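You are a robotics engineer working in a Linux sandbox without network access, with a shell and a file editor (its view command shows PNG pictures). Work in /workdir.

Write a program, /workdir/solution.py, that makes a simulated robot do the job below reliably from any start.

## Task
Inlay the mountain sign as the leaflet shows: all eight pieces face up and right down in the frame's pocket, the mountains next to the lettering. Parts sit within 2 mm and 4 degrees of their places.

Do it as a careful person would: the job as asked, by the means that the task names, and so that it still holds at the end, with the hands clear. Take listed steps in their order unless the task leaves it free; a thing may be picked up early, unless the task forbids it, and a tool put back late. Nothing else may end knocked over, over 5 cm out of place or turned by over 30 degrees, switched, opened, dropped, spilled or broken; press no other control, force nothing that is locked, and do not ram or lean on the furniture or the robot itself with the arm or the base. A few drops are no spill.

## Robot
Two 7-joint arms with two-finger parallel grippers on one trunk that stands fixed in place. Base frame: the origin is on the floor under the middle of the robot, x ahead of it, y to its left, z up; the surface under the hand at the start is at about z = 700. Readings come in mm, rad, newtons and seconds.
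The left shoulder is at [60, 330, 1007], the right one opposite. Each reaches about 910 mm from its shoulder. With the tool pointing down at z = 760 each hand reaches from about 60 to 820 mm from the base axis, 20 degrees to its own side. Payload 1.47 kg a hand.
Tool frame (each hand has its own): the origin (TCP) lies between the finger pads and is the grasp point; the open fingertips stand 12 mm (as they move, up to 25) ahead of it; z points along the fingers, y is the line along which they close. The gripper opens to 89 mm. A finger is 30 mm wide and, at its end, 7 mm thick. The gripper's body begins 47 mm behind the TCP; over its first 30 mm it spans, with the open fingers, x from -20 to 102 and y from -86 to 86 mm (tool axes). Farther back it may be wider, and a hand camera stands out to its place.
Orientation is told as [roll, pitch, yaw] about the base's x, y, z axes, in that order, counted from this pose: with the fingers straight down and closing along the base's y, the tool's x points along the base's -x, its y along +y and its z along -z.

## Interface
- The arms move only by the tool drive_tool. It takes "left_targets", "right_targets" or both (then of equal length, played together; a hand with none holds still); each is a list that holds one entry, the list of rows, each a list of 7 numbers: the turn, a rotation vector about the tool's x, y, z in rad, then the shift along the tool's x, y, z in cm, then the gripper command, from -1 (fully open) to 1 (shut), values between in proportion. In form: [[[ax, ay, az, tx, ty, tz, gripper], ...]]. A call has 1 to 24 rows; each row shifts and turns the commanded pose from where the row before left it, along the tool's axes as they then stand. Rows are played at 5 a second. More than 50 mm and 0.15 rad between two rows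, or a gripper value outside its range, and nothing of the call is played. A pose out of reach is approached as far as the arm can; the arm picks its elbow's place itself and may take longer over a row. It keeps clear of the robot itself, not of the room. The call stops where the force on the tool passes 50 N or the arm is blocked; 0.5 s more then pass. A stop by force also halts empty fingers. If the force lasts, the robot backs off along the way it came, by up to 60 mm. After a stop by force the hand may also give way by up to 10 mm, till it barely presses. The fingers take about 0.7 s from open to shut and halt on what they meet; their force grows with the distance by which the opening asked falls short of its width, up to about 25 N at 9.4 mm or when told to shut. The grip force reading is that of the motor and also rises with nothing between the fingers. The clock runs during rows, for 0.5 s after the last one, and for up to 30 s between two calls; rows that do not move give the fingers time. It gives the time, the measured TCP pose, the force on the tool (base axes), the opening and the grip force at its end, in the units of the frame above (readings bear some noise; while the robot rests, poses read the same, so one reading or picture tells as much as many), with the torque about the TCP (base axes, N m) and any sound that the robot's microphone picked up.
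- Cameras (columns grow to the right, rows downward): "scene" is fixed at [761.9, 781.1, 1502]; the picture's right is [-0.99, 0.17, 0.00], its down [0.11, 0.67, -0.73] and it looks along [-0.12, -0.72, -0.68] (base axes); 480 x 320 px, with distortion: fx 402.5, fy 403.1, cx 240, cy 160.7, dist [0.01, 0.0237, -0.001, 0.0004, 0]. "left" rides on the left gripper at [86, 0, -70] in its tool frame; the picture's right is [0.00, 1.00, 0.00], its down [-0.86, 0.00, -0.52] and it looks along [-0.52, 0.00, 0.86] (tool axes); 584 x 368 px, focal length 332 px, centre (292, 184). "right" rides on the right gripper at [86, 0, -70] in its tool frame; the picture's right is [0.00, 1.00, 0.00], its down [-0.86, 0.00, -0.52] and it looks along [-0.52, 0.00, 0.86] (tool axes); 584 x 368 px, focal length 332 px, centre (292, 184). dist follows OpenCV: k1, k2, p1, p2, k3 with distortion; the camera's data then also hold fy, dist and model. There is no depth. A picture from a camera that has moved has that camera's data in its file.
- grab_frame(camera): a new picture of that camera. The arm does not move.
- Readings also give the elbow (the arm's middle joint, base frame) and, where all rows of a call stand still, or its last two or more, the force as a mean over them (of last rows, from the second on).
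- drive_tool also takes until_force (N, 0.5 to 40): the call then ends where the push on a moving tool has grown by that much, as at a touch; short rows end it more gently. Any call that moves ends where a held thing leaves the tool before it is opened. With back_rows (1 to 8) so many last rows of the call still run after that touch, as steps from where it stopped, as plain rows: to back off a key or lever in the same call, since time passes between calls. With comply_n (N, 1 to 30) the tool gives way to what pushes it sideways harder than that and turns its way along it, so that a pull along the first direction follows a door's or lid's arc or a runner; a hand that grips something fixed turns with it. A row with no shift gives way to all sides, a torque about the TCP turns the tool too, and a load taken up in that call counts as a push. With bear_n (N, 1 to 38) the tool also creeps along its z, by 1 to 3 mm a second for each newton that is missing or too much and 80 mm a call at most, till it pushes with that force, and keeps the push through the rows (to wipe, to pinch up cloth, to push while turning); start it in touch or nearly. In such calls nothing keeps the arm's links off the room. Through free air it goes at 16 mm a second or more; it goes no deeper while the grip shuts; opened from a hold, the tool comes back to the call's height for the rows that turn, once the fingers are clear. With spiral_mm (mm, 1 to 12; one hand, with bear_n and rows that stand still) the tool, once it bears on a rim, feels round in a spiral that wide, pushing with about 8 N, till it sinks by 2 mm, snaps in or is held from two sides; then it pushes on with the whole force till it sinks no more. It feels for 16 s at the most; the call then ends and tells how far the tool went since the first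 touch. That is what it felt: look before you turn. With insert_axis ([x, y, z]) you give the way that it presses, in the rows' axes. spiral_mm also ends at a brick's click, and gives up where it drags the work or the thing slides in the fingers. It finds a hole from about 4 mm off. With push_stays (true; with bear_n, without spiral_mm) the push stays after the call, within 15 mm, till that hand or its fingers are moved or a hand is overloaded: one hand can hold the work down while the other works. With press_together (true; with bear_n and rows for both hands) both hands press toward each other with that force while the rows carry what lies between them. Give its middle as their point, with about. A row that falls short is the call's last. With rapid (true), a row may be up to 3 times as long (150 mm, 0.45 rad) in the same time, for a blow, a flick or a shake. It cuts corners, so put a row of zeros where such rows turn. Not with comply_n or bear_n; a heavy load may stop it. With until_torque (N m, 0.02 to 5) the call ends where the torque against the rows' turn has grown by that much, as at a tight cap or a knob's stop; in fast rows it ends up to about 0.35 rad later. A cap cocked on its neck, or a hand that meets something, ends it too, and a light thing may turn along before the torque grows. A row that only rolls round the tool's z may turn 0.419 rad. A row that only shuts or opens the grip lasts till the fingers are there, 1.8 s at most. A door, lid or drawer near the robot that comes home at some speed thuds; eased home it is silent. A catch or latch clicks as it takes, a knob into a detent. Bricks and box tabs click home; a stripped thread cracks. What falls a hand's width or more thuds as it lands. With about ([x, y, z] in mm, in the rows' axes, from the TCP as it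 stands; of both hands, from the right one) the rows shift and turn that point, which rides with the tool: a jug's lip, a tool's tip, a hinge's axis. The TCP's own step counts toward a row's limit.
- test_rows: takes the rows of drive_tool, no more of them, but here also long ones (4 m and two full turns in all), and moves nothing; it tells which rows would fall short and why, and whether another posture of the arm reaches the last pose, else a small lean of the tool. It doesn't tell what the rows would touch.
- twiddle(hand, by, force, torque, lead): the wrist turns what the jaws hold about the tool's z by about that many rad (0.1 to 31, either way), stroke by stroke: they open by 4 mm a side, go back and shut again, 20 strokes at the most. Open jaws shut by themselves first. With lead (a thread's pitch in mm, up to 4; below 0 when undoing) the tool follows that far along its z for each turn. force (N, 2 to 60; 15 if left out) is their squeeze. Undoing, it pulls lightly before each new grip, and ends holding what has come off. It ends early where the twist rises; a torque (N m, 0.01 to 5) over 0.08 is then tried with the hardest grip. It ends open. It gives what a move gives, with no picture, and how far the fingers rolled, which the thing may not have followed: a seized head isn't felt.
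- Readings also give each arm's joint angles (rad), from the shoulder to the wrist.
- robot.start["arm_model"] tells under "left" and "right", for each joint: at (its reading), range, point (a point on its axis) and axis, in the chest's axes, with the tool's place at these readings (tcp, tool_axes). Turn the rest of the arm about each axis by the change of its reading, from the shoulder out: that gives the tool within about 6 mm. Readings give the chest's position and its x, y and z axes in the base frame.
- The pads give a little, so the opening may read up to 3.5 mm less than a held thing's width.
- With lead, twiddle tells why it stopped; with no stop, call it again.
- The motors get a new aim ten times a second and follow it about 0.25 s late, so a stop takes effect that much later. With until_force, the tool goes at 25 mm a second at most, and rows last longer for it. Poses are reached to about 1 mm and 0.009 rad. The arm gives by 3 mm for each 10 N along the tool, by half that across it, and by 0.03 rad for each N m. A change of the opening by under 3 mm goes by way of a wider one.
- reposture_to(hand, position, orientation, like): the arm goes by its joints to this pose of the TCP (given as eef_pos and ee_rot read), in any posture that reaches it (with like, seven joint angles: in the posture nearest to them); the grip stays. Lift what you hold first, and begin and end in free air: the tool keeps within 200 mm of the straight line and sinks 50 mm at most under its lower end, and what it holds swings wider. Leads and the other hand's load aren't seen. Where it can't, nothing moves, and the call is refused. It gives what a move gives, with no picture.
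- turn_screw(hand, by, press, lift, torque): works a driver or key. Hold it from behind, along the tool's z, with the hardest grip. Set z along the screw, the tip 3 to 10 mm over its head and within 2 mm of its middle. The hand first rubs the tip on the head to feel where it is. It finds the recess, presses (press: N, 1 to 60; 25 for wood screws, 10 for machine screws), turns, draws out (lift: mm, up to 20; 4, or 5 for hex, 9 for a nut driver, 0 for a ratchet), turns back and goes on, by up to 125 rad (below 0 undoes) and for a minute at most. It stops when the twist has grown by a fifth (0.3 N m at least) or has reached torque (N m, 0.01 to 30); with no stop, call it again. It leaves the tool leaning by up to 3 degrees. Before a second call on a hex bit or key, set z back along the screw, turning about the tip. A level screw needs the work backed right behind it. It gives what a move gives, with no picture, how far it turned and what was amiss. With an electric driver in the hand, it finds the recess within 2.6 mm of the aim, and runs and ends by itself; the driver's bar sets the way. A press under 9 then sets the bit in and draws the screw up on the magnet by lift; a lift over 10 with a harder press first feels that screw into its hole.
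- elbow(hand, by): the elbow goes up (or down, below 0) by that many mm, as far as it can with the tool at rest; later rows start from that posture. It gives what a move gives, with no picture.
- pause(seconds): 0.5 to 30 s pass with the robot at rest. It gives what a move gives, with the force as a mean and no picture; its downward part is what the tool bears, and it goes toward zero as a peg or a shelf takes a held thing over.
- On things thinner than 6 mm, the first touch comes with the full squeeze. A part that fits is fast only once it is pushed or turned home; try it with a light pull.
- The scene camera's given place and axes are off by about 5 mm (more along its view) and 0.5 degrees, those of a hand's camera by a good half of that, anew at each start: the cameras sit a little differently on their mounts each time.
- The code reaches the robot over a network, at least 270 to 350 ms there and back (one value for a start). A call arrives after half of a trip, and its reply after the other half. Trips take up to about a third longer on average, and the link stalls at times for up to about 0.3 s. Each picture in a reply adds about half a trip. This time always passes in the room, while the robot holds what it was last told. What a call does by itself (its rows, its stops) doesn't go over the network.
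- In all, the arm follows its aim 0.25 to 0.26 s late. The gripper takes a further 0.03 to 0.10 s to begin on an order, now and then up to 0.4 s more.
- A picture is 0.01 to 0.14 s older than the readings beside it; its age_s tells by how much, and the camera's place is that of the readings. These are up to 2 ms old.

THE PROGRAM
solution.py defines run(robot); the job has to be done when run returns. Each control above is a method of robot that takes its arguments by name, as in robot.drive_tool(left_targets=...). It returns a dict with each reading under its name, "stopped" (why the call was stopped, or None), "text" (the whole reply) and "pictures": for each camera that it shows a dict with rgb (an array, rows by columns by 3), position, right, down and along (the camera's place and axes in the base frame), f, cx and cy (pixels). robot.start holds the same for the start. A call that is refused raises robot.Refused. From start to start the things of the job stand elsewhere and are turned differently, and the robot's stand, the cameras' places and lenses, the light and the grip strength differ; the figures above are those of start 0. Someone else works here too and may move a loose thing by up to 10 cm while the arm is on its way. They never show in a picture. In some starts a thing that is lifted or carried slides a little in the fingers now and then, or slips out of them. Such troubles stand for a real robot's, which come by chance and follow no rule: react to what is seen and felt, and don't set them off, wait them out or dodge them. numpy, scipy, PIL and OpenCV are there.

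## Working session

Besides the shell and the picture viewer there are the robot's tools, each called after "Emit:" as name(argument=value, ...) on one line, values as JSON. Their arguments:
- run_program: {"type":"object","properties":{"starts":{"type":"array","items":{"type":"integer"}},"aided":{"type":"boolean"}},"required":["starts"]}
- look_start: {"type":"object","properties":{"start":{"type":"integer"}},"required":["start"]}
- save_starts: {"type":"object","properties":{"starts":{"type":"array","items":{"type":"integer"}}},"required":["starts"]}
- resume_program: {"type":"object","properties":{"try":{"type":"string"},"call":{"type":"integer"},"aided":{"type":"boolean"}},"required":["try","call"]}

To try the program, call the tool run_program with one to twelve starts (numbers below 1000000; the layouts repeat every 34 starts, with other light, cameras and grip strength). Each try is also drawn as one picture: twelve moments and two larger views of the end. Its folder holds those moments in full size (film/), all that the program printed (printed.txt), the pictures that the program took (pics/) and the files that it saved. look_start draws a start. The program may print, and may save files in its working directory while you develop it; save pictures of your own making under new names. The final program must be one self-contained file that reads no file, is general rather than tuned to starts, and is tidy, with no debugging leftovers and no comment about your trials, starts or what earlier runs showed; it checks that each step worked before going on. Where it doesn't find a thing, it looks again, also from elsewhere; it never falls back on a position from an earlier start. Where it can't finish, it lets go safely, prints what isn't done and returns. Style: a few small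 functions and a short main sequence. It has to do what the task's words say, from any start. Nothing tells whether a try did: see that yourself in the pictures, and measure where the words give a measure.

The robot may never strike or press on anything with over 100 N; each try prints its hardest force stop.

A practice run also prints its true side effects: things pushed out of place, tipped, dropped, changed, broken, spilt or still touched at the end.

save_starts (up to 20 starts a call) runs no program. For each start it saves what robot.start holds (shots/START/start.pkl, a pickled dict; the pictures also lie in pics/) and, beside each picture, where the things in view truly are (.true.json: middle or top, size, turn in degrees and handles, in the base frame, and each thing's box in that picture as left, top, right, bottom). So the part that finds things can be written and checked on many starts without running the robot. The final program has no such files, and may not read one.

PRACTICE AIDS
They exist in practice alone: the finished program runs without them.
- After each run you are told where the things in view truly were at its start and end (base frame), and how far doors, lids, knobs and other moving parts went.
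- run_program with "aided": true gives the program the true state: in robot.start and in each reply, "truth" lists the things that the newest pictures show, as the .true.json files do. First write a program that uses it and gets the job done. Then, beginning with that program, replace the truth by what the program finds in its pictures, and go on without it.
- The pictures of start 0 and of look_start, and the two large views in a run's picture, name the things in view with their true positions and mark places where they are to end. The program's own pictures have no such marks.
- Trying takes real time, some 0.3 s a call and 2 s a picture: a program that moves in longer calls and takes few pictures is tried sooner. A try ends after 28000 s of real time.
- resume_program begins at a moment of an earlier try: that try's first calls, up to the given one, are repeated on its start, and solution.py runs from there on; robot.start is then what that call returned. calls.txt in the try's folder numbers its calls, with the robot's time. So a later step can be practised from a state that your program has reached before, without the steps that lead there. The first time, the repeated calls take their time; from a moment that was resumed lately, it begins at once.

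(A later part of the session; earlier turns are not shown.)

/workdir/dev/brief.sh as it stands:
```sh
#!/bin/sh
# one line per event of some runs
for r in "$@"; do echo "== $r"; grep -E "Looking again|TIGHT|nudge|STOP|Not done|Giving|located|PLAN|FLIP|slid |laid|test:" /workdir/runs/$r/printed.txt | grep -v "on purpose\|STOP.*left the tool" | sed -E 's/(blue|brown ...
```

Emit:
run_program(starts=[68,36,44,47,53])

```text
start 68: the program ran to its end; ended at 927 s after 484 calls; force stops 0; side effects: none; picture: runs/027_start68/film.png
truly, at the start (base frame, mm): maple sign frame middle [589.0, -118.0, 710.0], turned -121.0 degrees; brown mountain piece middle [486.0, -264.0, 712.0], turned 119.0 degrees; blue sky piece middle [370.0, -93.0, 709.0], turned -105.0 degrees; red mountain piece middle [585.0, 115.0, 712.0], turned -136.0 degrees; blue sky piece middle [648.0, 180.0, 709.0], turned -112.0 degrees; brown mountain piece middle [425.0, -29.0, 712.0], turned -149.0 degrees; blue sky piece middle [654.0, 36.0, 709.0], turned -126.0 degrees; red mountain piece middle [782.0, -72.0, 712.0], turned -137.0 degrees; blue sky piece middle [490.0, 20.0, 709.0], turned -143.0 degrees; cast cap lifter middle [745.0, 147.0, 711.0], turned -121.0 degrees
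truly, at the end (base frame, mm): maple sign frame middle [590.0, -116.0, 710.0], turned -121.0 degrees; brown mountain piece middle [616.0, -61.0, 725.0], turned -121.0 degrees; blue sky piece middle [644.0, -77.0, 722.0], turned -121.0 degrees; red mountain piece middle [596.0, -95.0, 725.0], turned -121.0 degrees; blue sky piece middle [628.0, -115.0, 722.0], turned -121.0 degrees; brown mountain piece middle [572.0, -126.0, 725.0], turned -121.0 degrees; blue sky piece middle [609.0, -149.0, 722.0], turned -121.0 degrees; red mountain piece middle [551.0, -160.0, 725.0], turned -121.0 degrees; blue sky piece middle [581.0, -178.0, 722.0], turned -121.0 degrees
,-0.1> -0.00 [-0.40 -0.80 1.90] False
[449 864s] rested <0.2 -0.9 -1.5 yaw 0.0 tilt -0.2,-0.2> -0.03 [-0.80 -1.40 2.00] False
[453 871s] touched -0.07 [-0.60 -0.90 0.50] stopped in row 13 (right hand): the force on the tool changed by as mu
[454 873s] PLAN blue sky piece 4 right 0.45 39.70 57.70 <-2.1 8.6 37.6 az -90.0 z -0.00,0.07> None
[457 882s]   at right <496.0 11.6 797.3 az 126.0 z 0.04,-0.06> stretch 481 roll 1.70/1.53
[458 882s]   track blue sky piece 4 [1.00] <-0.6 0.5 -0.0 yaw 0.1 tilt -0.0,-0.0>
[460 886s]   track blue sky piece 4 [1.00] <0.1 0.3 -0.0 yaw 0.1 tilt 0.0,-0.0>
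[463 890s]   gentle 2.00 4.10
[464 892s] gripped 39.70 39.70 <-0.1 -0.7 -0.4 yaw 0.1 tilt 0.3,-0.0> [-0.10 -0.50 0.10]
[466 894s]   watch blue sky piece 4 0.62 <-0.6 -0.2 0.0 yaw -0.0 tilt -0.0,-0.5>
[466 894s]   slid? 0.92 2.22 <-0.4 -1.2 -0.4 yaw -0.2 tilt -0.0,-1.7>
[467 898s]   at right <593.5 -192.7 783.8 az 148.6 z 0.06,-0.04> stretch 463 roll 0.88/0.72
[468 898s]   watch blue sky piece 4 0.92 <-0.1 -0.2 0.0 yaw 0.0 tilt -0.0,-0.5>
[468 898s]   track frame [0.98] <-0.3 0.1 -0.0 yaw 0.0 tilt 0.0,-0.0>
[471 902s]   watch blue sky piece 4 0.89 <-0.0 -0.1 0.0 yaw 0.0 tilt -0.0,-0.3>
[471 902s]   track frame [1.00] <-0.1 -0.3 -0.0 yaw 0.0 tilt 0.0,-0.0>
[472 905s] aimed <-0.7 -0.3 1.4 yaw -0.1 tilt -0.2,-0.1> 3.67 [2.10 -2.70 0.00] False
[473 907s] entered <-0.9 -0.5 -2.1 yaw 0.2 tilt -0.0,-0.1> 0.17 [1.50 -3.00 0.40] False
[474 908s] rested <-0.9 -0.5 -2.3 yaw 0.2 tilt -0.0,-0.1> -0.03 [0.40 -2.90 1.20] False
[478 915s] touched -0.16 [-0.50 0.20 -0.10] stopped in row 10 (right hand): the force on the tool changed by as mu
[482 920s] frame [0.74 0.74 0.00] <589.8 -115.2 699.4 yaw -121.2 tilt 0.0,-0.0>
[482 920s] inspect brown mountain piece 1 0.92 0.94 <-0.4 -0.1 0.0 yaw 0.1 tilt 0.0,-0.0>
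[482 920s] inspect red mountain piece 2 0.88 0.93 <-0.7 -0.0 0.0 yaw -0.4 tilt -0.0,-0.0>
[482 920s] inspect brown mountain piece 3 0.86 0.91 <-1.3 -0.2 0.0 yaw 0.3 tilt 0.0,-0.0>
[482 920s] inspect red mountain piece 4 0.60 0.92 <-1.4 -0.3 0.0 yaw -0.6 tilt 0.0,-0.0>
[482 920s] inspect blue sky piece 1 0.74 0.93 <-0.4 0.6 0.0 yaw 0.1 tilt -0.0,-0.0>
[482 920s] inspect blue sky piece 2 0.61 0.94 <-0.6 -1.8 -0.0 yaw 0.8 tilt -0.0,0.0>
[482 920s] inspect blue sky piece 3 0.65 1.00 <-0.6 0.9 0.0 yaw -0.2 tilt 0.0,-0.0>
[482 920s] inspect blue sky piece 4 0.51 0.95 <-0.9 -0.9 0.0 yaw 0.2 tilt 0.0,-0.0>
[483 925s]   at right <311.0 -346.8 1040.6 az 150.0 z 0.00,0.00> stretch 331 roll 0.45/0.69

start 36: the program ran to its end; ended at 1162 s after 564 calls; force stops 0; side effects: none; picture: runs/027_start36/film.png
truly, at the start (base frame, mm): maple sign frame middle [618.0, -158.0, 710.0], turned -135.0 degrees; brown mountain piece middle [509.0, -276.0, 712.0], turned -171.0 degrees; blue sky piece middle [381.0, -151.0, 709.0], turned -158.0 degrees; red mountain piece middle [610.0, 96.0, 712.0], turned -144.0 degrees; blue sky piece middle [686.0, 167.0, 709.0], turned -130.0 degrees; brown mountain piece middle [501.0, -57.0, 712.0], turned 62.0 degrees; blue sky piece middle [702.0, -30.0, 709.0], turned -129.0 degrees; red mountain piece middle [827.0, -121.0, 712.0], turned -137.0 degrees; blue sky piece middle [589.0, 21.0, 709.0], turned -129.0 degrees
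truly, at the end (base frame, mm): maple sign frame middle [617.0, -157.0, 710.0], turned -135.0 degrees; brown mountain piece middle [656.0, -111.0, 725.0], turned -135.0 degrees; blue sky piece middle [678.0, -133.0, 722.0], turned -135.0 degrees; red mountain piece middle [627.0, -138.0, 725.0], turned -135.0 degrees; blue sky piece middle [654.0, -165.0, 722.0], turned -135.0 degrees; brown mountain piece middle [596.0, -163.0, 725.0], turned -135.0 degrees; blue sky piece middle [626.0, -194.0, 722.0], turned -135.0 degrees; red mountain piece middle [568.0, -191.0, 725.0], turned -135.0 degrees; blue sky piece middle [592.0, -216.0, 722.0], turned -135.0 degrees
truly, parts that move: sanding disc turns from 0 (shut) to 360 (open) degrees: 0 at the start, 0 to 0 on the way, 0 at the end
.3 tilt -0.0,-0.0>
[532 1096s]     rank 2.98 0.78 <593.5 28.2 699.7 yaw -129.3 tilt -0.0,-0.0>
[532 1096s] located blue sky piece 4 2.98 0.78 <593.5 28.2 699.7 yaw -129.3 tilt -0.0,-0.0> <-177.1 -180.4 -13.0 yaw 5.6 tilt -0.0,-0.0>
[532 1096s] PLAN blue sky piece 4 right 0.00 39.70 57.70 <-2.1 9.5 36.6 az 90.0 z 0.00,0.00> None
[535 1113s]   at right <602.4 22.4 794.5 az -39.1 z -0.00,-0.00> stretch 572 roll -1.88/-1.68
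[537 1115s]   track blue sky piece 4 [0.95] <0.3 0.4 0.0 yaw -0.1 tilt 0.0,0.0>
[539 1119s]   track blue sky piece 4 [0.83] <-0.1 -0.0 0.0 yaw 0.1 tilt 0.0,0.0>
[541 1122s]   gentle 1.80 4.00
[542 1124s] gripped 39.50 39.70 <0.0 -0.2 -0.3 yaw -0.2 tilt -0.0,0.1> [0.10 -0.40 -0.50]
[544 1126s]   watch blue sky piece 4 0.87 <0.7 -0.3 0.1 yaw 0.1 tilt 0.0,0.7>
[545 1130s]   at right <605.2 -234.5 784.3 az -44.5 z -0.01,0.01> stretch 480 roll -2.20/-2.10
[546 1130s]   watch blue sky piece 4 0.60 <-0.5 -0.0 -0.0 yaw -0.0 tilt 0.0,0.1>
[546 1130s]   slid? 0.89 5.22 <-0.1 0.8 -1.5 yaw 0.4 tilt 0.1,3.7>
[546 1130s]   track frame [0.93] <0.3 -0.0 0.0 yaw -0.1 tilt -0.0,-0.0>
[550 1136s]   watch blue sky piece 4 0.79 <0.0 -0.0 -0.0 yaw 0.0 tilt 0.0,-0.1>
[550 1136s]   track frame [1.00] <-0.5 -0.3 0.0 yaw 0.0 tilt 0.0,0.0>
[553 1141s] aimed <0.0 -0.7 1.9 yaw 0.1 tilt 0.1,0.3> 3.89 [0.80 -2.10 0.60] False
[554 1143s] entered <-0.9 -0.8 -2.1 yaw 0.2 tilt -0.2,-0.0> -0.27 [-1.40 -2.30 1.70] False
[555 1144s] rested <-0.9 -0.8 -2.1 yaw 0.2 tilt -0.2,-0.0> -0.27 [-0.90 -3.40 2.40] False
[559 1152s] touched -0.34 [-0.30 -0.90 0.20] stopped in row 12 (right hand): the force on the tool changed by as mu
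[563 1157s] frame [0.78 0.78] <617.1 -157.7 699.7 yaw -135.1 tilt 0.0,0.0>
[563 1157s] inspect brown mountain piece 1 0.52 0.90 <-0.9 0.3 -0.0 yaw 1.0 tilt -0.0,-0.0>
[563 1157s] inspect red mountain piece 2 0.75 0.92 <-0.6 -0.9 0.0 yaw 0.1 tilt 0.0,0.0>
[563 1157s] inspect brown mountain piece 3 0.64 0.89 <-1.0 -0.4 0.0 yaw 0.0 tilt -0.0,0.0>
[563 1157s] inspect red mountain piece 4 0.72 0.91 <-1.2 -0.6 0.0 yaw 0.5 tilt 0.0,0.0>
[563 1157s] inspect blue sky piece 1 0.67 0.78 <-0.7 0.3 -0.0 yaw -0.0 tilt -0.0,-0.0>
[563 1157s] inspect blue sky piece 2 0.70 0.79 <-0.7 3.0 0.0 yaw -0.0 tilt -0.0,0.0>
[563 1157s] inspect blue sky piece 3 0.70 0.88 <-0.8 3.3 0.0 yaw -0.1 tilt 0.0,0.0>
[563 1157s] inspect blue sky piece 4 0.63 0.83 <-0.8 -0.1 0.0 yaw 0.3 tilt 0.0,-0.0>
[564 1161s]   at right <310.4 -348.5 1040.3 az -79.5 z 0.00,-0.00> stretch 330 roll -1.83/-1.84

start 44: the program ran to its end; ended at 944 s after 476 calls; force stops 0; side effects: none; picture: runs/027_start44/film.png
truly, at the start (base frame, mm): maple sign frame middle [662.0, 327.0, 710.0], turned -96.0 degrees; brown mountain piece middle [676.0, 178.0, 712.0], turned -88.0 degrees; blue sky piece middle [492.0, 213.0, 709.0], turned 71.0 degrees; red mountain piece middle [461.0, 495.0, 712.0], turned -92.0 degrees; blue sky piece middle [552.0, 484.0, 709.0], turned -72.0 degrees; brown mountain piece middle [508.0, 313.0, 712.0], turned -83.0 degrees; blue sky piece middle [642.0, 495.0, 709.0], turned -107.0 degrees; red mountain piece middle [763.0, 486.0, 712.0], turned -75.0 degrees; blue sky piece middle [485.0, 387.0, 709.0], turned -76.0 degrees; cast cap lifter middle [573.0, 631.0, 711.0], turned -76.0 degrees
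truly, at the end (base frame, mm): maple sign frame middle [662.0, 327.0, 710.0], turned -96.0 degrees; brown mountain piece middle [662.0, 388.0, 725.0], turned -95.0 degrees; blue sky piece middle [694.0, 385.0, 722.0], turned -96.0 degrees; red mountain piece middle [658.0, 349.0, 725.0], turned -95.0 degrees; blue sky piece middle [696.0, 344.0, 722.0], turned -96.0 degrees; brown mountain piece middle [649.0, 310.0, 725.0], turned -95.0 degrees; blue sky piece middle [692.0, 305.0, 722.0], turned -96.0 degrees; red mountain piece middle [645.0, 270.0, 725.0], turned -95.0 degrees; blue sky piece middle [679.0, 266.0, 722.0], turned -96.0 degrees; wax tin lid middle [175.0, -695.0, 863.0], turned -80.0 degrees; wax tin middle [175.0, -695.0, 848.0], turned -80.0 degrees
truly, parts that move: sanding disc turns from 0 (shut) to 360 (open) degrees: 0 at the start, 0 to 0 on the way, 0 at the end
877s]   watch blue sky piece 4 0.37 <-0.5 -0.8 0.1 yaw -0.0 tilt 0.0,-0.4>
[440 877s]   slid? 0.82 2.93 <-0.2 -1.9 -0.4 yaw 0.0 tilt -0.0,-1.8>
[441 880s]   at left <528.7 487.5 762.2 az 144.3 z 0.01,-0.00> stretch 416 roll 0.95/0.92
[443 886s] laid <-0.3 -0.1 -0.0 yaw -0.1 tilt 0.1,-0.2>
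[445 890s] PLAN blue sky piece 4 left 1.20 39.70 57.70 <-2.1 6.5 39.2 az -90.0 z -0.00,0.21> None
[448 893s]   track blue sky piece 4 [1.00] <-0.4 1.2 0.0 yaw -0.4 tilt -0.0,-0.0>
[450 898s]   track blue sky piece 4 [0.77 0.79] <0.0 0.2 0.0 yaw 0.1 tilt 0.0,0.0>
[453 902s]   gentle 2.30 4.40
[454 903s] gripped 40.00 39.70 <0.0 0.5 0.1 yaw -0.1 tilt -0.1,0.3> [-0.20 0.60 -0.10]
[456 906s]   watch blue sky piece 4 0.89 <0.1 -0.9 0.0 yaw 0.0 tilt -0.0,-0.2>
[457 910s]   at left <699.2 259.3 785.2 az 174.6 z 0.22,-0.01> stretch 516 roll -0.03/0.01
[458 910s]   watch blue sky piece 4 0.58 <0.1 0.5 -0.0 yaw 0.0 tilt -0.0,-0.4>
[458 910s]   slid? 0.85 3.79 <0.1 0.2 0.8 yaw -0.2 tilt 0.1,-1.9>
[458 910s]   track frame [0.89] <0.0 0.0 -0.0 yaw -0.2 tilt 0.0,-0.0>
[461 915s]   watch blue sky piece 4 0.68 <0.1 -0.2 -0.0 yaw 0.0 tilt -0.0,-0.4>
[461 915s]   slid? 0.91 10.19 <-0.3 1.0 4.8 yaw -0.3 tilt 0.1,-2.4>
[461 915s]   track frame [0.56 0.70] <0.1 -0.0 -0.0 yaw 0.1 tilt 0.0,-0.0>
[465 921s] aimed <-0.8 -0.1 3.1 yaw 0.0 tilt -0.1,0.3> 0.00 [2.50 0.30 5.00] False
[466 923s] entered <-1.0 0.0 2.9 yaw 0.1 tilt -0.3,0.2> -0.19 [0.90 -0.60 8.10] False
[467 924s] rested <-1.0 0.0 3.0 yaw 0.1 tilt -0.2,0.4> -0.11 [1.70 -0.60 6.50] False
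[471 933s] touched 0.05 [-0.20 -0.30 0.20] stopped in row 13 (left hand): the force on the tool changed by as muc
[475 938s] frame [0.68 0.00] <661.5 327.3 699.4 yaw -96.0 tilt 0.0,0.0>
[475 938s] inspect brown mountain piece 1 0.56 0.84 <-2.6 0.3 0.0 yaw 0.5 tilt 0.0,-0.0>
[475 938s] inspect red mountain piece 2 0.91 0.91 <-0.9 0.5 0.0 yaw 0.4 tilt -0.0,-0.0>
[475 938s] inspect brown mountain piece 3 0.93 0.91 <-1.3 0.3 0.0 yaw 0.5 tilt 0.0,-0.0>
[475 938s] inspect red mountain piece 4 0.60 0.91 <-1.9 0.2 0.0 yaw 0.5 tilt 0.0,-0.0>
[475 938s] inspect blue sky piece 1 0.62 0.91 <-0.5 0.9 0.0 yaw 0.1 tilt -0.0,-0.0>
[475 938s] inspect blue sky piece 2 0.54 0.96 <-0.1 -1.9 -0.0 yaw 2.2 tilt 0.0,0.0>
[475 938s] inspect blue sky piece 3 0.60 1.00 <-0.7 0.2 0.0 yaw 1.7 tilt -0.0,-0.0>
[475 938s] inspect blue sky piece 4 0.67 0.99 <-0.2 -0.5 0.0 yaw 0.2 tilt 0.0,-0.0>
[476 944s]   at left <309.7 346.3 1040.8 az -179.9 z -0.00,-0.00> stretch 331 roll 0.07/0.00

start 47: the program ran to its end; ended at 1280 s after 595 calls; force stops 0; side effects: none; picture: runs/027_start47/film.png
truly, at the start (base frame, mm): maple sign frame middle [666.0, -126.0, 710.0], turned -140.0 degrees; brown mountain piece middle [519.0, -204.0, 712.0], turned -154.0 degrees; blue sky piece middle [429.0, -137.0, 709.0], turned -88.0 degrees; red mountain piece middle [633.0, 114.0, 712.0], turned -142.0 degrees; blue sky piece middle [702.0, 202.0, 709.0], turned -120.0 degrees; brown mountain piece middle [473.0, -36.0, 712.0], turned -116.0 degrees; blue sky piece middle [705.0, 55.0, 709.0], turned -145.0 degrees; red mountain piece middle [810.0, -15.0, 712.0], turned -118.0 degrees; blue sky piece middle [526.0, 24.0, 709.0], turned -138.0 degrees; cast cap lifter middle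 [816.0, 147.0, 711.0], turned -121.0 degrees
truly, at the end (base frame, mm): maple sign frame middle [665.0, -125.0, 710.0], turned -139.0 degrees; brown mountain piece middle [707.0, -81.0, 725.0], turned -139.0 degrees; blue sky piece middle [727.0, -104.0, 722.0], turned -139.0 degrees; red mountain piece middle [677.0, -107.0, 725.0], turned -139.0 degrees; blue sky piece middle [702.0, -136.0, 722.0], turned -139.0 degrees; brown mountain piece middle [644.0, -129.0, 725.0], turned -139.0 degrees; blue sky piece middle [672.0, -162.0, 722.0], turned -139.0 degrees; red mountain piece middle [614.0, -155.0, 725.0], turned -139.0 degrees; blue sky piece middle [636.0, -181.0, 722.0], turned -139.0 degrees
 -129.9 tilt 0.0,0.0>
[567 1221s]     rank 3.00 0.88 <551.2 -67.2 699.6 yaw -129.9 tilt 0.0,0.0>
[567 1221s]     rank 3.00 0.88 <551.2 -67.2 699.6 yaw -129.9 tilt 0.0,0.0>
[567 1221s]     rank 3.00 0.88 <551.2 -67.2 699.6 yaw -129.9 tilt 0.0,0.0>
[567 1221s] located blue sky piece 4 3.00 0.88 <551.2 -67.2 699.6 yaw -129.9 tilt 0.0,0.0> <-13.1 -150.8 -13.0 yaw 9.4 tilt -0.0,0.0>
[567 1221s] PLAN blue sky piece 4 right 0.00 39.70 57.70 <-2.1 9.5 36.6 az 90.0 z 0.00,0.00> None
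[570 1233s]   track blue sky piece 4 [0.97] <0.1 0.5 0.0 yaw -0.0 tilt 0.0,0.0>
[572 1238s]   track blue sky piece 4 [0.74 0.74] <0.0 0.1 0.0 yaw 0.3 tilt -0.0,0.0>
[574 1242s]   gentle 1.70 6.90
[575 1243s] gripped 39.40 39.70 <0.5 0.2 0.7 yaw 0.0 tilt -0.1,0.2> [0.20 -1.20 -1.00]
[577 1246s]   watch blue sky piece 4 0.83 <0.3 -0.6 -0.0 yaw 0.0 tilt 0.0,0.3>
[578 1250s]   at right <646.4 -200.8 782.2 az -49.5 z -0.00,0.00> stretch 526 roll -2.06/-2.00
[579 1250s]   watch blue sky piece 4 0.83 <0.0 -0.1 -0.0 yaw 0.0 tilt 0.0,0.3>
[579 1250s]   track frame [0.93] <0.1 0.0 0.0 yaw -0.0 tilt -0.0,-0.0>
[583 1255s]   watch blue sky piece 4 0.86 <0.0 -0.1 0.0 yaw 0.0 tilt -0.0,0.1>
[583 1255s]   track frame [1.00] <0.1 -0.6 -0.0 yaw 0.0 tilt -0.0,-0.0>
[584 1258s] aimed <-0.7 -0.0 1.8 yaw 0.0 tilt -0.4,0.2> 2.83 [0.00 -1.40 0.70] False
[585 1261s] entered <-0.9 -0.3 -1.2 yaw 0.1 tilt -0.2,0.4> -0.02 [-0.10 -2.50 1.60] False
[586 1262s] rested <-0.8 -0.4 -1.2 yaw 0.0 tilt -0.2,0.4> -0.02 [0.20 -2.20 1.30] False
[590 1270s] touched -0.13 [-1.10 -0.40 0.70] stopped in row 12 (right hand): the force on the tool changed by as mu
[594 1275s] frame [0.78 0.78 0.00] <665.3 -125.1 699.6 yaw -139.3 tilt 0.0,-0.0>
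[594 1275s] inspect brown mountain piece 1 0.71 0.90 <0.0 -0.4 0.0 yaw -0.4 tilt -0.0,0.0>
[594 1275s] inspect red mountain piece 2 0.75 0.91 <-0.3 -0.6 0.0 yaw -0.3 tilt 0.0,0.0>
[594 1275s] inspect brown mountain piece 3 0.77 0.89 <-0.8 -0.7 0.0 yaw 0.0 tilt -0.0,0.0>
[594 1275s] inspect red mountain piece 4 0.45 0.87 <-0.1 -0.5 -0.0 yaw -2.0 tilt 0.0,-0.0>
[594 1275s] inspect blue sky piece 1 0.56 0.77 <-0.8 -1.0 0.0 yaw -0.1 tilt 0.0,-0.0>
[594 1275s] inspect blue sky piece 2 0.57 0.85 <-0.1 0.7 -0.0 yaw 3.7 tilt -0.0,-0.0>
[594 1275s] inspect blue sky piece 3 0.76 0.85 <-0.9 3.2 -0.0 yaw 0.1 tilt 0.0,-0.0>
[594 1275s] inspect blue sky piece 4 0.60 0.83 <-0.8 -0.0 -0.0 yaw -0.1 tilt -0.0,-0.0>
[595 1280s]   at right <309.7 -345.5 1037.1 az -79.9 z -0.01,0.01> stretch 328 roll -1.81/-1.79

start 53: the program ran to its end; ended at 1074 s after 522 calls; force stops 0; side effects: none; picture: runs/027_start53/film.png
truly, at the start (base frame, mm): maple sign frame middle [588.0, -105.0, 710.0], turned -132.0 degrees; brown mountain piece middle [507.0, -255.0, 712.0], turned -16.0 degrees; blue sky piece middle [357.0, -103.0, 709.0], turned -154.0 degrees; red mountain piece middle [571.0, 109.0, 712.0], turned -155.0 degrees; blue sky piece middle [662.0, 199.0, 709.0], turned 70.0 degrees; brown mountain piece middle [424.0, -42.0, 712.0], turned -150.0 degrees; blue sky piece middle [703.0, 20.0, 709.0], turned -86.0 degrees; red mountain piece middle [757.0, -60.0, 712.0], turned -132.0 degrees; blue sky piece middle [493.0, 20.0, 709.0], turned -125.0 degrees
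truly, at the end (base frame, mm): maple sign frame middle [588.0, -105.0, 710.0], turned -132.0 degrees; brown mountain piece middle [623.0, -56.0, 725.0], turned -132.0 degrees; blue sky piece middle [646.0, -77.0, 722.0], turned -131.0 degrees; red mountain piece middle [596.0, -86.0, 725.0], turned -132.0 degrees; blue sky piece middle [626.0, -112.0, 722.0], turned -131.0 degrees; brown mountain piece middle [567.0, -114.0, 725.0], turned -132.0 degrees; blue sky piece middle [599.0, -141.0, 722.0], turned -131.0 degrees; red mountain piece middle [540.0, -143.0, 725.0], turned -132.0 degrees; blue sky piece middle [567.0, -166.0, 722.0], turned -132.0 degrees
20 -1.60 3.30] False
[488 1013s] rested <-1.2 -1.1 -1.8 yaw -0.3 tilt -0.4,0.0> -0.22 [1.90 -0.80 1.60] False
[492 1022s] touched 0.19 [-0.50 0.40 0.10] stopped in row 12 (right hand): the force on the tool changed by as mu
[493 1024s] PLAN blue sky piece 4 right 0.00 39.70 57.70 <-2.1 9.5 36.6 az 90.0 z 0.00,0.00> None
[495 1027s]   at right <508.1 9.7 795.9 az -35.1 z -0.00,0.00> stretch 487 roll -1.89/-1.67
[497 1028s]   track blue sky piece 4 [0.88] <0.8 0.9 0.0 yaw 0.2 tilt -0.0,0.0>
[499 1034s]   track blue sky piece 4 [0.81] <0.4 -0.1 0.0 yaw -0.2 tilt -0.0,0.0>
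[501 1037s]   gentle 1.80 4.90
[502 1038s] gripped 39.50 39.70 <-0.5 -0.7 -0.5 yaw -0.2 tilt 0.1,0.2> [0.30 0.40 0.30]
[504 1040s]   watch blue sky piece 4 0.88 <1.3 -0.1 0.1 yaw 0.1 tilt -0.0,0.5>
[505 1044s]   at right <580.9 -185.1 782.0 az -41.7 z -0.01,0.00> stretch 467 roll -2.15/-2.11
[506 1044s]   watch blue sky piece 4 0.63 <0.0 -0.2 0.1 yaw 0.1 tilt 0.0,0.4>
[506 1044s]   slid? 0.76 1.25 <-0.2 -0.4 0.7 yaw 0.4 tilt 0.0,0.4>
[506 1044s]   track frame [0.93] <-0.3 -0.3 0.0 yaw -0.1 tilt -0.0,-0.0>
[510 1050s]   watch blue sky piece 4 0.90 <-0.0 -0.1 0.1 yaw 0.1 tilt -0.0,0.3>
[510 1050s]   track frame [1.00] <0.1 0.1 0.0 yaw -0.0 tilt 0.0,0.0>
[511 1053s] aimed <-0.3 -0.6 2.0 yaw 0.0 tilt -0.2,-0.0> 3.63 [-0.70 -0.10 0.00] False
[512 1055s] entered <-0.4 -0.3 -1.5 yaw 0.0 tilt -0.3,0.1> 0.16 [-1.10 -0.30 1.90] False
[513 1056s] rested <-0.4 -0.3 -1.5 yaw 0.0 tilt -0.3,0.1> 0.16 [-0.10 -0.50 3.00] False
[517 1064s] touched 0.09 [-0.50 0.20 0.50] stopped in row 11 (right hand): the force on the tool changed by as mu
[521 1069s] frame [0.78 0.78 0.00 0.00] <588.5 -105.9 699.2 yaw -131.6 tilt -0.0,0.0>
[521 1069s] inspect brown mountain piece 1 0.68 0.90 <-0.1 -0.5 0.0 yaw -0.5 tilt -0.0,0.0>
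[521 1069s] inspect red mountain piece 2 0.42 0.90 <-0.5 0.1 -0.0 yaw 0.1 tilt 0.0,0.0>
[521 1069s] inspect brown mountain piece 3 0.71 0.89 <-0.5 -0.8 0.0 yaw -0.3 tilt -0.0,0.0>
[521 1069s] inspect red mountain piece 4 0.61 0.89 <0.4 -0.7 0.0 yaw -0.7 tilt -0.0,0.0>
[521 1069s] inspect blue sky piece 1 0.60 0.73 <-0.9 -0.5 0.0 yaw 0.1 tilt -0.0,-0.0>
[521 1069s] inspect blue sky piece 2 0.62 0.81 <-1.0 0.6 0.0 yaw 0.6 tilt -0.0,-0.0>
[521 1069s] inspect blue sky piece 3 0.71 0.82 <-0.0 0.1 0.0 yaw -0.1 tilt 0.0,-0.0>
[521 1069s] inspect blue sky piece 4 0.67 0.83 <-0.3 0.7 -0.0 yaw -0.0 tilt -0.0,-0.0>
[522 1074s]   at right <310.1 -348.6 1039.7 az -69.8 z -0.00,0.01> stretch 330 roll -2.00/-1.94
```

```bash
cd /workdir; dev/brief.sh 027_start68 027_start36 027_start44 027_start47 027_start53
```

```text
== 027_start68
[86 PLAN M1 right 1.09 73.48 89.00 table 699.3 tilt 0.0,0.0>|laid <1.1 -0.0 0.1|[105 PLAN M1 right 0.00 39.70 57.70 slot|[137 FLIP M2 1 right 39.70 <1.5 table 729.7 z -0.86,0.51>|!!: the M2 slipped out of the fingers.|[162 loc M2 2.88 0.88 699.4 yaw -117.6 tilt -0.0,-0.0>|[162 PLAN M2 right 0.00 39.70 57.70 slot|[203 FLIP M3 1 left 39.70 <-1.2 table 727.6 z 0.01,1.00>|laid <-0.2 -1.2 0.3|[231 loc M3 2.73 0.90 727.6 az -0.2 z 0.00,1.00>|[231 PLAN M3 left 3.15 39.70 57.70 table 717.6 tilt 0.0,36.9>|!!: the M3 slipped out of the fingers.|[254 loc M3 2.65 0.88 727.3 az 1.5 z -0.03,1.00>|[254 PLAN M3 left 3.18 39.70 57.70 table 717.6 tilt 0.0,36.9>|laid <-0.1 0.0 0.0|[281 loc M3 2.87 0.91 699.5 yaw 146.9 tilt 0.0,0.0>|[281 PLAN M3 left 0.12 39.70 57.70 slot|[306 PLAN M4 left 2.85 48.70 66.70 table 699.4 tilt 0.0,0.0>|laid <-0.2 -0.5 0.3|[323 PLAN M4 left 0.07 39.70 57.70 slot|[365 PLAN S1 right 0.60 39.70 57.70 slot|[393 PLAN S2 left 1.50 39.70 57.70 slot|[423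 PLAN S3 right 0.40 39.70 57.70 slot|[454 PLAN S4 right 0.45 39.70 57.70 slot|

== 027_start36
  test: left hand would fall short: row 6, 8, 9, 10 (row 6: the arm would meet the other arm; short by 6.0 mm and 0.035 |  test: left hand would fall short: row 6 (row 6: the arm would meet the other arm; short by 6.0 mm and 0.035 rad; anoth|[97 FLIP M1 1 left 73.48 <19.5 table 721.9 z 0.71,0.71>|!!: the left arm fell short.|[111 loc M1 2.81 0.76 699.4 yaw -172.2 tilt 0.0,0.0>|[113 PLAN M1 right 0.40 39.70 57.70 slot|[142 PLAN M2 right 0.00 39.70 57.70 slot|!!: the M2 slipped out of the fingers.|[167 loc M2 2.90 0.95 699.5 yaw -124.0 tilt -0.0,-0.0>|[167 PLAN M2 right 0.51 39.70 46.70 slot|[194 FLIP M3 1 right 39.70 <-1.2 table 727.8 z 0.71,-0.70>|laid <0.6 1.1 -0.2|[222 loc M3 2.66 0.87 727.8 az -135.2 z 0.70,-0.71>|[222 PLAN M3 right 3.20 39.70 57.70 table 717.8 tilt 0.0,36.9>|laid <-0.3 -0.0 0.2|[249 loc M3 2.87 0.90 699.7 yaw 43.2 tilt -0.0,0.0>|[249 PLAN M3 right 0.00 39.70 57.70 slot|[279 PLAN M4 right 2.10 48.70 66.70 table 699.7 tilt 0.0,0.0>|laid <-1.7 -0.5 -0.0|[296 PLAN M4 right 0.00 39.70 57.70 slot|[319 PLAN S1 right 0.51 39.70 57.70 slot|[345 FLIP S2 1 left 39.70 <-2.1 table 722.7 z -0.26,-0.97>|!!: the left arm fell short.|laid <0.1 0.8 6.1|!!: the left arm does not come up.|[384 loc S2 3.02 0.88 699.7 yaw -164.2 tilt -0.0,-0.0>|[385 PLAN S2 right 0.40 39.70 57.70 slot|[414 FLIP S3 1 right 39.70 <1.3 table 724.3 z -0.26,-0.97>|laid <-0.1 -13.0 14.8|!!: something lies where the S3 was to be laid.|laid <0.5 -0.4 -0.1|[449 loc S3 2.88 0.75 699.6 yaw -134.6 tilt 0.0,0.0>|[449 PLAN S3 right 0.00 39.70 57.70 slot|[478 FLIP S4 1 right 39.70 <-2.1 table 728.9 z 0.26,-0.97>|laid <-1.3 1.3 0.5|[505 loc S4 2.70 0.79 728.9 az 17.2 z 0.30,-0.96>|[505 PLAN S4 right 3.17 39.70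 57.70 table 718.5 tilt 0.0,-36.9>|laid <-0.9 -0.2 0.2|[532 loc S4 2.98 0.78 699.7 yaw -129.3 tilt -0.0,-0.0>|[532 PLAN S4 right 0.00 39.70 57.70 slot|

== 027_start44
[86 PLAN M1 left 0.95 39.70 57.70 slot|[115 PLAN M2 left 0.00 39.70 57.70 slot|[141 PLAN M3 left 0.00 39.70 57.70 slot|!!: the M4 has not been seen yet.|[178 loc M4 2.80 0.81 699.4 yaw -75.3 tilt -0.0,0.0>|[178 PLAN M4 left 1.10 48.70 66.70 table 699.4 tilt 0.0,0.0>|laid <0.1 0.4 0.1|[194 PLAN M4 left 0.20 39.70 57.70 slot|[217 PLAN S1 left 0.06 39.70 57.70 table 699.4 tilt 0.0,0.0>|laid <-0.2 -0.5 0.3|[234 PLAN S1 left 0.00 39.70 57.70 slot|[262 FLIP S2 1 left 58.56 <22.8 table 721.3 z -0.41,0.91>|laid <0.1 0.3 0.4|[292 loc S2 2.73 0.84 721.1 az 76.1 z -0.41,0.91>|[292 PLAN S2 left 3.18 18.00 36.00 table 713.5 tilt 36.9,0.0>|laid <-0.4 0.5 -0.3|[317 loc S2 2.97 0.85 699.4 yaw -41.0 tilt 0.0,-0.0>|[317 PLAN S2 left 0.00 39.70 57.70 slot|[345 FLIP S3 1 left 39.70 <1.3 table 724.1 z 1.00,-0.10>|laid <0.8 -0.3 0.6|[376 loc S3 2.77 0.97 724.1 az 84.2 z 0.99,-0.10>|[376 PLAN S3 left 3.17 18.00 36.00 table 715.3 tilt 0.0,-36.9>|laid <-0.8 0.4 -0.8|[403 loc S3 2.93 0.78 699.4 yaw -98.8 tilt -0.0,-0.0>|[403 PLAN S3 left 0.00 39.70 57.70 slot|[428 PLAN S4 left 0.00 39.70 57.70 table 699.4 tilt 0.0,0.0>|laid <-0.3 -0.1 -0.0|[445 PLAN S4 left 1.20 39.70 57.70 slot|

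== 027_start47
  test: left hand would fall short: row 9 (row 9: the arm would meet the other arm; short by 31.0 mm and 0.052 rad; anot|[97 FLIP M1 1 left 73.48 <18.6 table 721.8 z 0.33,0.94>|laid <-0.7 -0.6 -0.5|[125 loc M1 2.58 0.67 723.0 az -87.5 z 0.36,0.93>|[125 PLAN M1 left 3.22 24.00 42.00 table 713.8 tilt 36.9,-0.0>|!!: the M1 slipped out of the fingers.|[144 loc M1 2.60 0.76 719.2 az 141.3 z 0.62,0.79>|[144 PLAN M1 left 3.36 24.00 42.00 table 711.6 tilt 26.7,-25.5>|laid <-0.2 0.9 0.2|[173 loc M1 2.86 0.87 699.3 yaw -114.9 tilt 0.0,0.0>|[175 PLAN M1 right 0.61 39.70 57.70 slot|[207 FLIP M2 1 left 39.70 <1.5 table 724.2 z 0.09,-1.00>|laid <-0.0 -0.4 -0.2|[239 loc M2 2.57 0.78 724.6 az 5.9 z 0.10,-1.00>|[239 PLAN M2 left 3.18 24.00 42.00 table 715.3 tilt -21.2,-30.2>|laid <-0.5 0.1 -1.1|[265 loc M2 2.87 0.90 699.3 yaw -131.2 tilt -0.0,-0.0>|[266 PLAN M2 right 0.40 39.70 57.70 slot|[289 PLAN M3 right 0.00 39.70 57.70 slot|[318 PLAN M4 left 1.96 39.70 57.70 table 699.4 tilt 0.0,0.0>|laid <0.5 0.3 -0.0|[337 PLAN M4 right 0.40 39.70 57.70 slot|[368 FLIP S1 1 left 39.70 <2.7 table 726.7 z 0.76,0.65>|laid <1.7 1.0 1.1|[399 loc S1 2.57 0.73 726.6 az 130.0 z 0.77,0.64>|[399 PLAN S1 left 3.17 18.00 36.00 table 717.0 tilt 0.0,-36.9>|laid <1.4 -1.4 2.4|[424 loc S1 2.92 0.81 699.4 yaw -56.7 tilt 0.0,-0.0>|[426 PLAN S1 right 1.21 39.70 57.70 slot|[454 PLAN S2 left 0.31 39.70 57.70 table 699.4 tilt 0.0,0.0>|laid <0.3 0.4 -0.2|[473 PLAN S2 right 0.43 39.70 57.70 slot|[503 PLAN S3 left 0.47 39.70 57.70 table 699.5 tilt 0.0,0.0>|laid <-0.4 0.8 2.8|[521 PLAN S3 right 0.40 39.70 57.70 slot|[544 PLAN S4 right 0.00 39.70 57.70 slot|!!: the S4 slipped out of the fingers.|[567 loc S4 3.00 0.88 699.6 yaw -129.9 tilt 0.0,0.0>|[567 PLAN S4 right 0.00 39.70 57.70 slot|

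== 027_start53
!!: the M1 has not been seen yet.|[97 loc M1 2.03 0.80 699.3 yaw -15.8 tilt -0.0,0.0>|[97 PLAN M1 right 1.94 39.70 57.70 table 699.3 tilt 0.0,0.0>|laid <-1.3 -0.1 0.2|[115 PLAN M1 right 0.20 39.70 57.70 slot|[139 PLAN M2 right 0.00 39.70 57.70 slot|!!: the M2 is not where it was.|[154 loc M2 2.78 0.79 699.4 yaw -157.0 tilt -0.0,0.0>|[164 PLAN M2 left 0.70 39.70 57.70 slot|!!: the M2 sits badly in the fingers.|laid <-0.4 0.2 0.4|[197 loc M2 2.94 0.96 699.2 yaw -130.9 tilt -0.0,-0.0>|[197 PLAN M2 left 0.00 39.70 57.70 slot|[221 FLIP M3 1 left 39.70 <-1.2 table 727.2 z 0.20,0.98>|laid <-1.0 0.1 0.8|[247 loc M3 2.68 0.85 728.2 az -11.9 z 0.21,0.98>|[247 PLAN M3 left 3.21 39.70 57.70 table 717.2 tilt 0.0,36.9>|laid <-0.5 0.5 0.4|[274 loc M3 2.76 0.99 700.8 yaw 166.0 tilt 0.6,0.9>|[274 PLAN M3 left 0.00 39.70 57.70 slot|[299 PLAN M4 right 1.39 48.70 66.70 table 699.2 tilt 0.0,0.0>|!!: the M4 slipped out of the fingers.|[322 loc M4 2.68 0.75 699.2 yaw -111.4 tilt 0.0,-0.0>|[322 PLAN M4 right 0.51 39.70 46.70 slot|[348 FLIP S1 1 right 39.70 <2.7 table 726.4 z 0.75,-0.66>|laid <0.1 -2.3 0.8|[374 loc S1 2.62 0.78 726.9 az 50.3 z 0.77,-0.64>|[374 PLAN S1 right 3.19 18.00 36.00 table 716.7 tilt 0.0,-36.9>|!!: the S1 sits badly in the fingers.|laid <0.4 -0.2 0.2|[399 loc S1 2.88 0.81 699.2 yaw -140.6 tilt -0.0,-0.0>|[399 PLAN S1 right 0.00 39.70 57.70 slot|[427 PLAN S2 left 0.31 39.70 57.70 table 699.2 tilt 0.0,0.0>|laid <-1.3 0.3 0.2|[446 PLAN S2 right 0.40 39.70 57.70 slot|[471 PLAN S3 right 0.51 39.70 57.70 slot|[493 PLAN S4 right 0.00 39.70 57.70 slot|
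```

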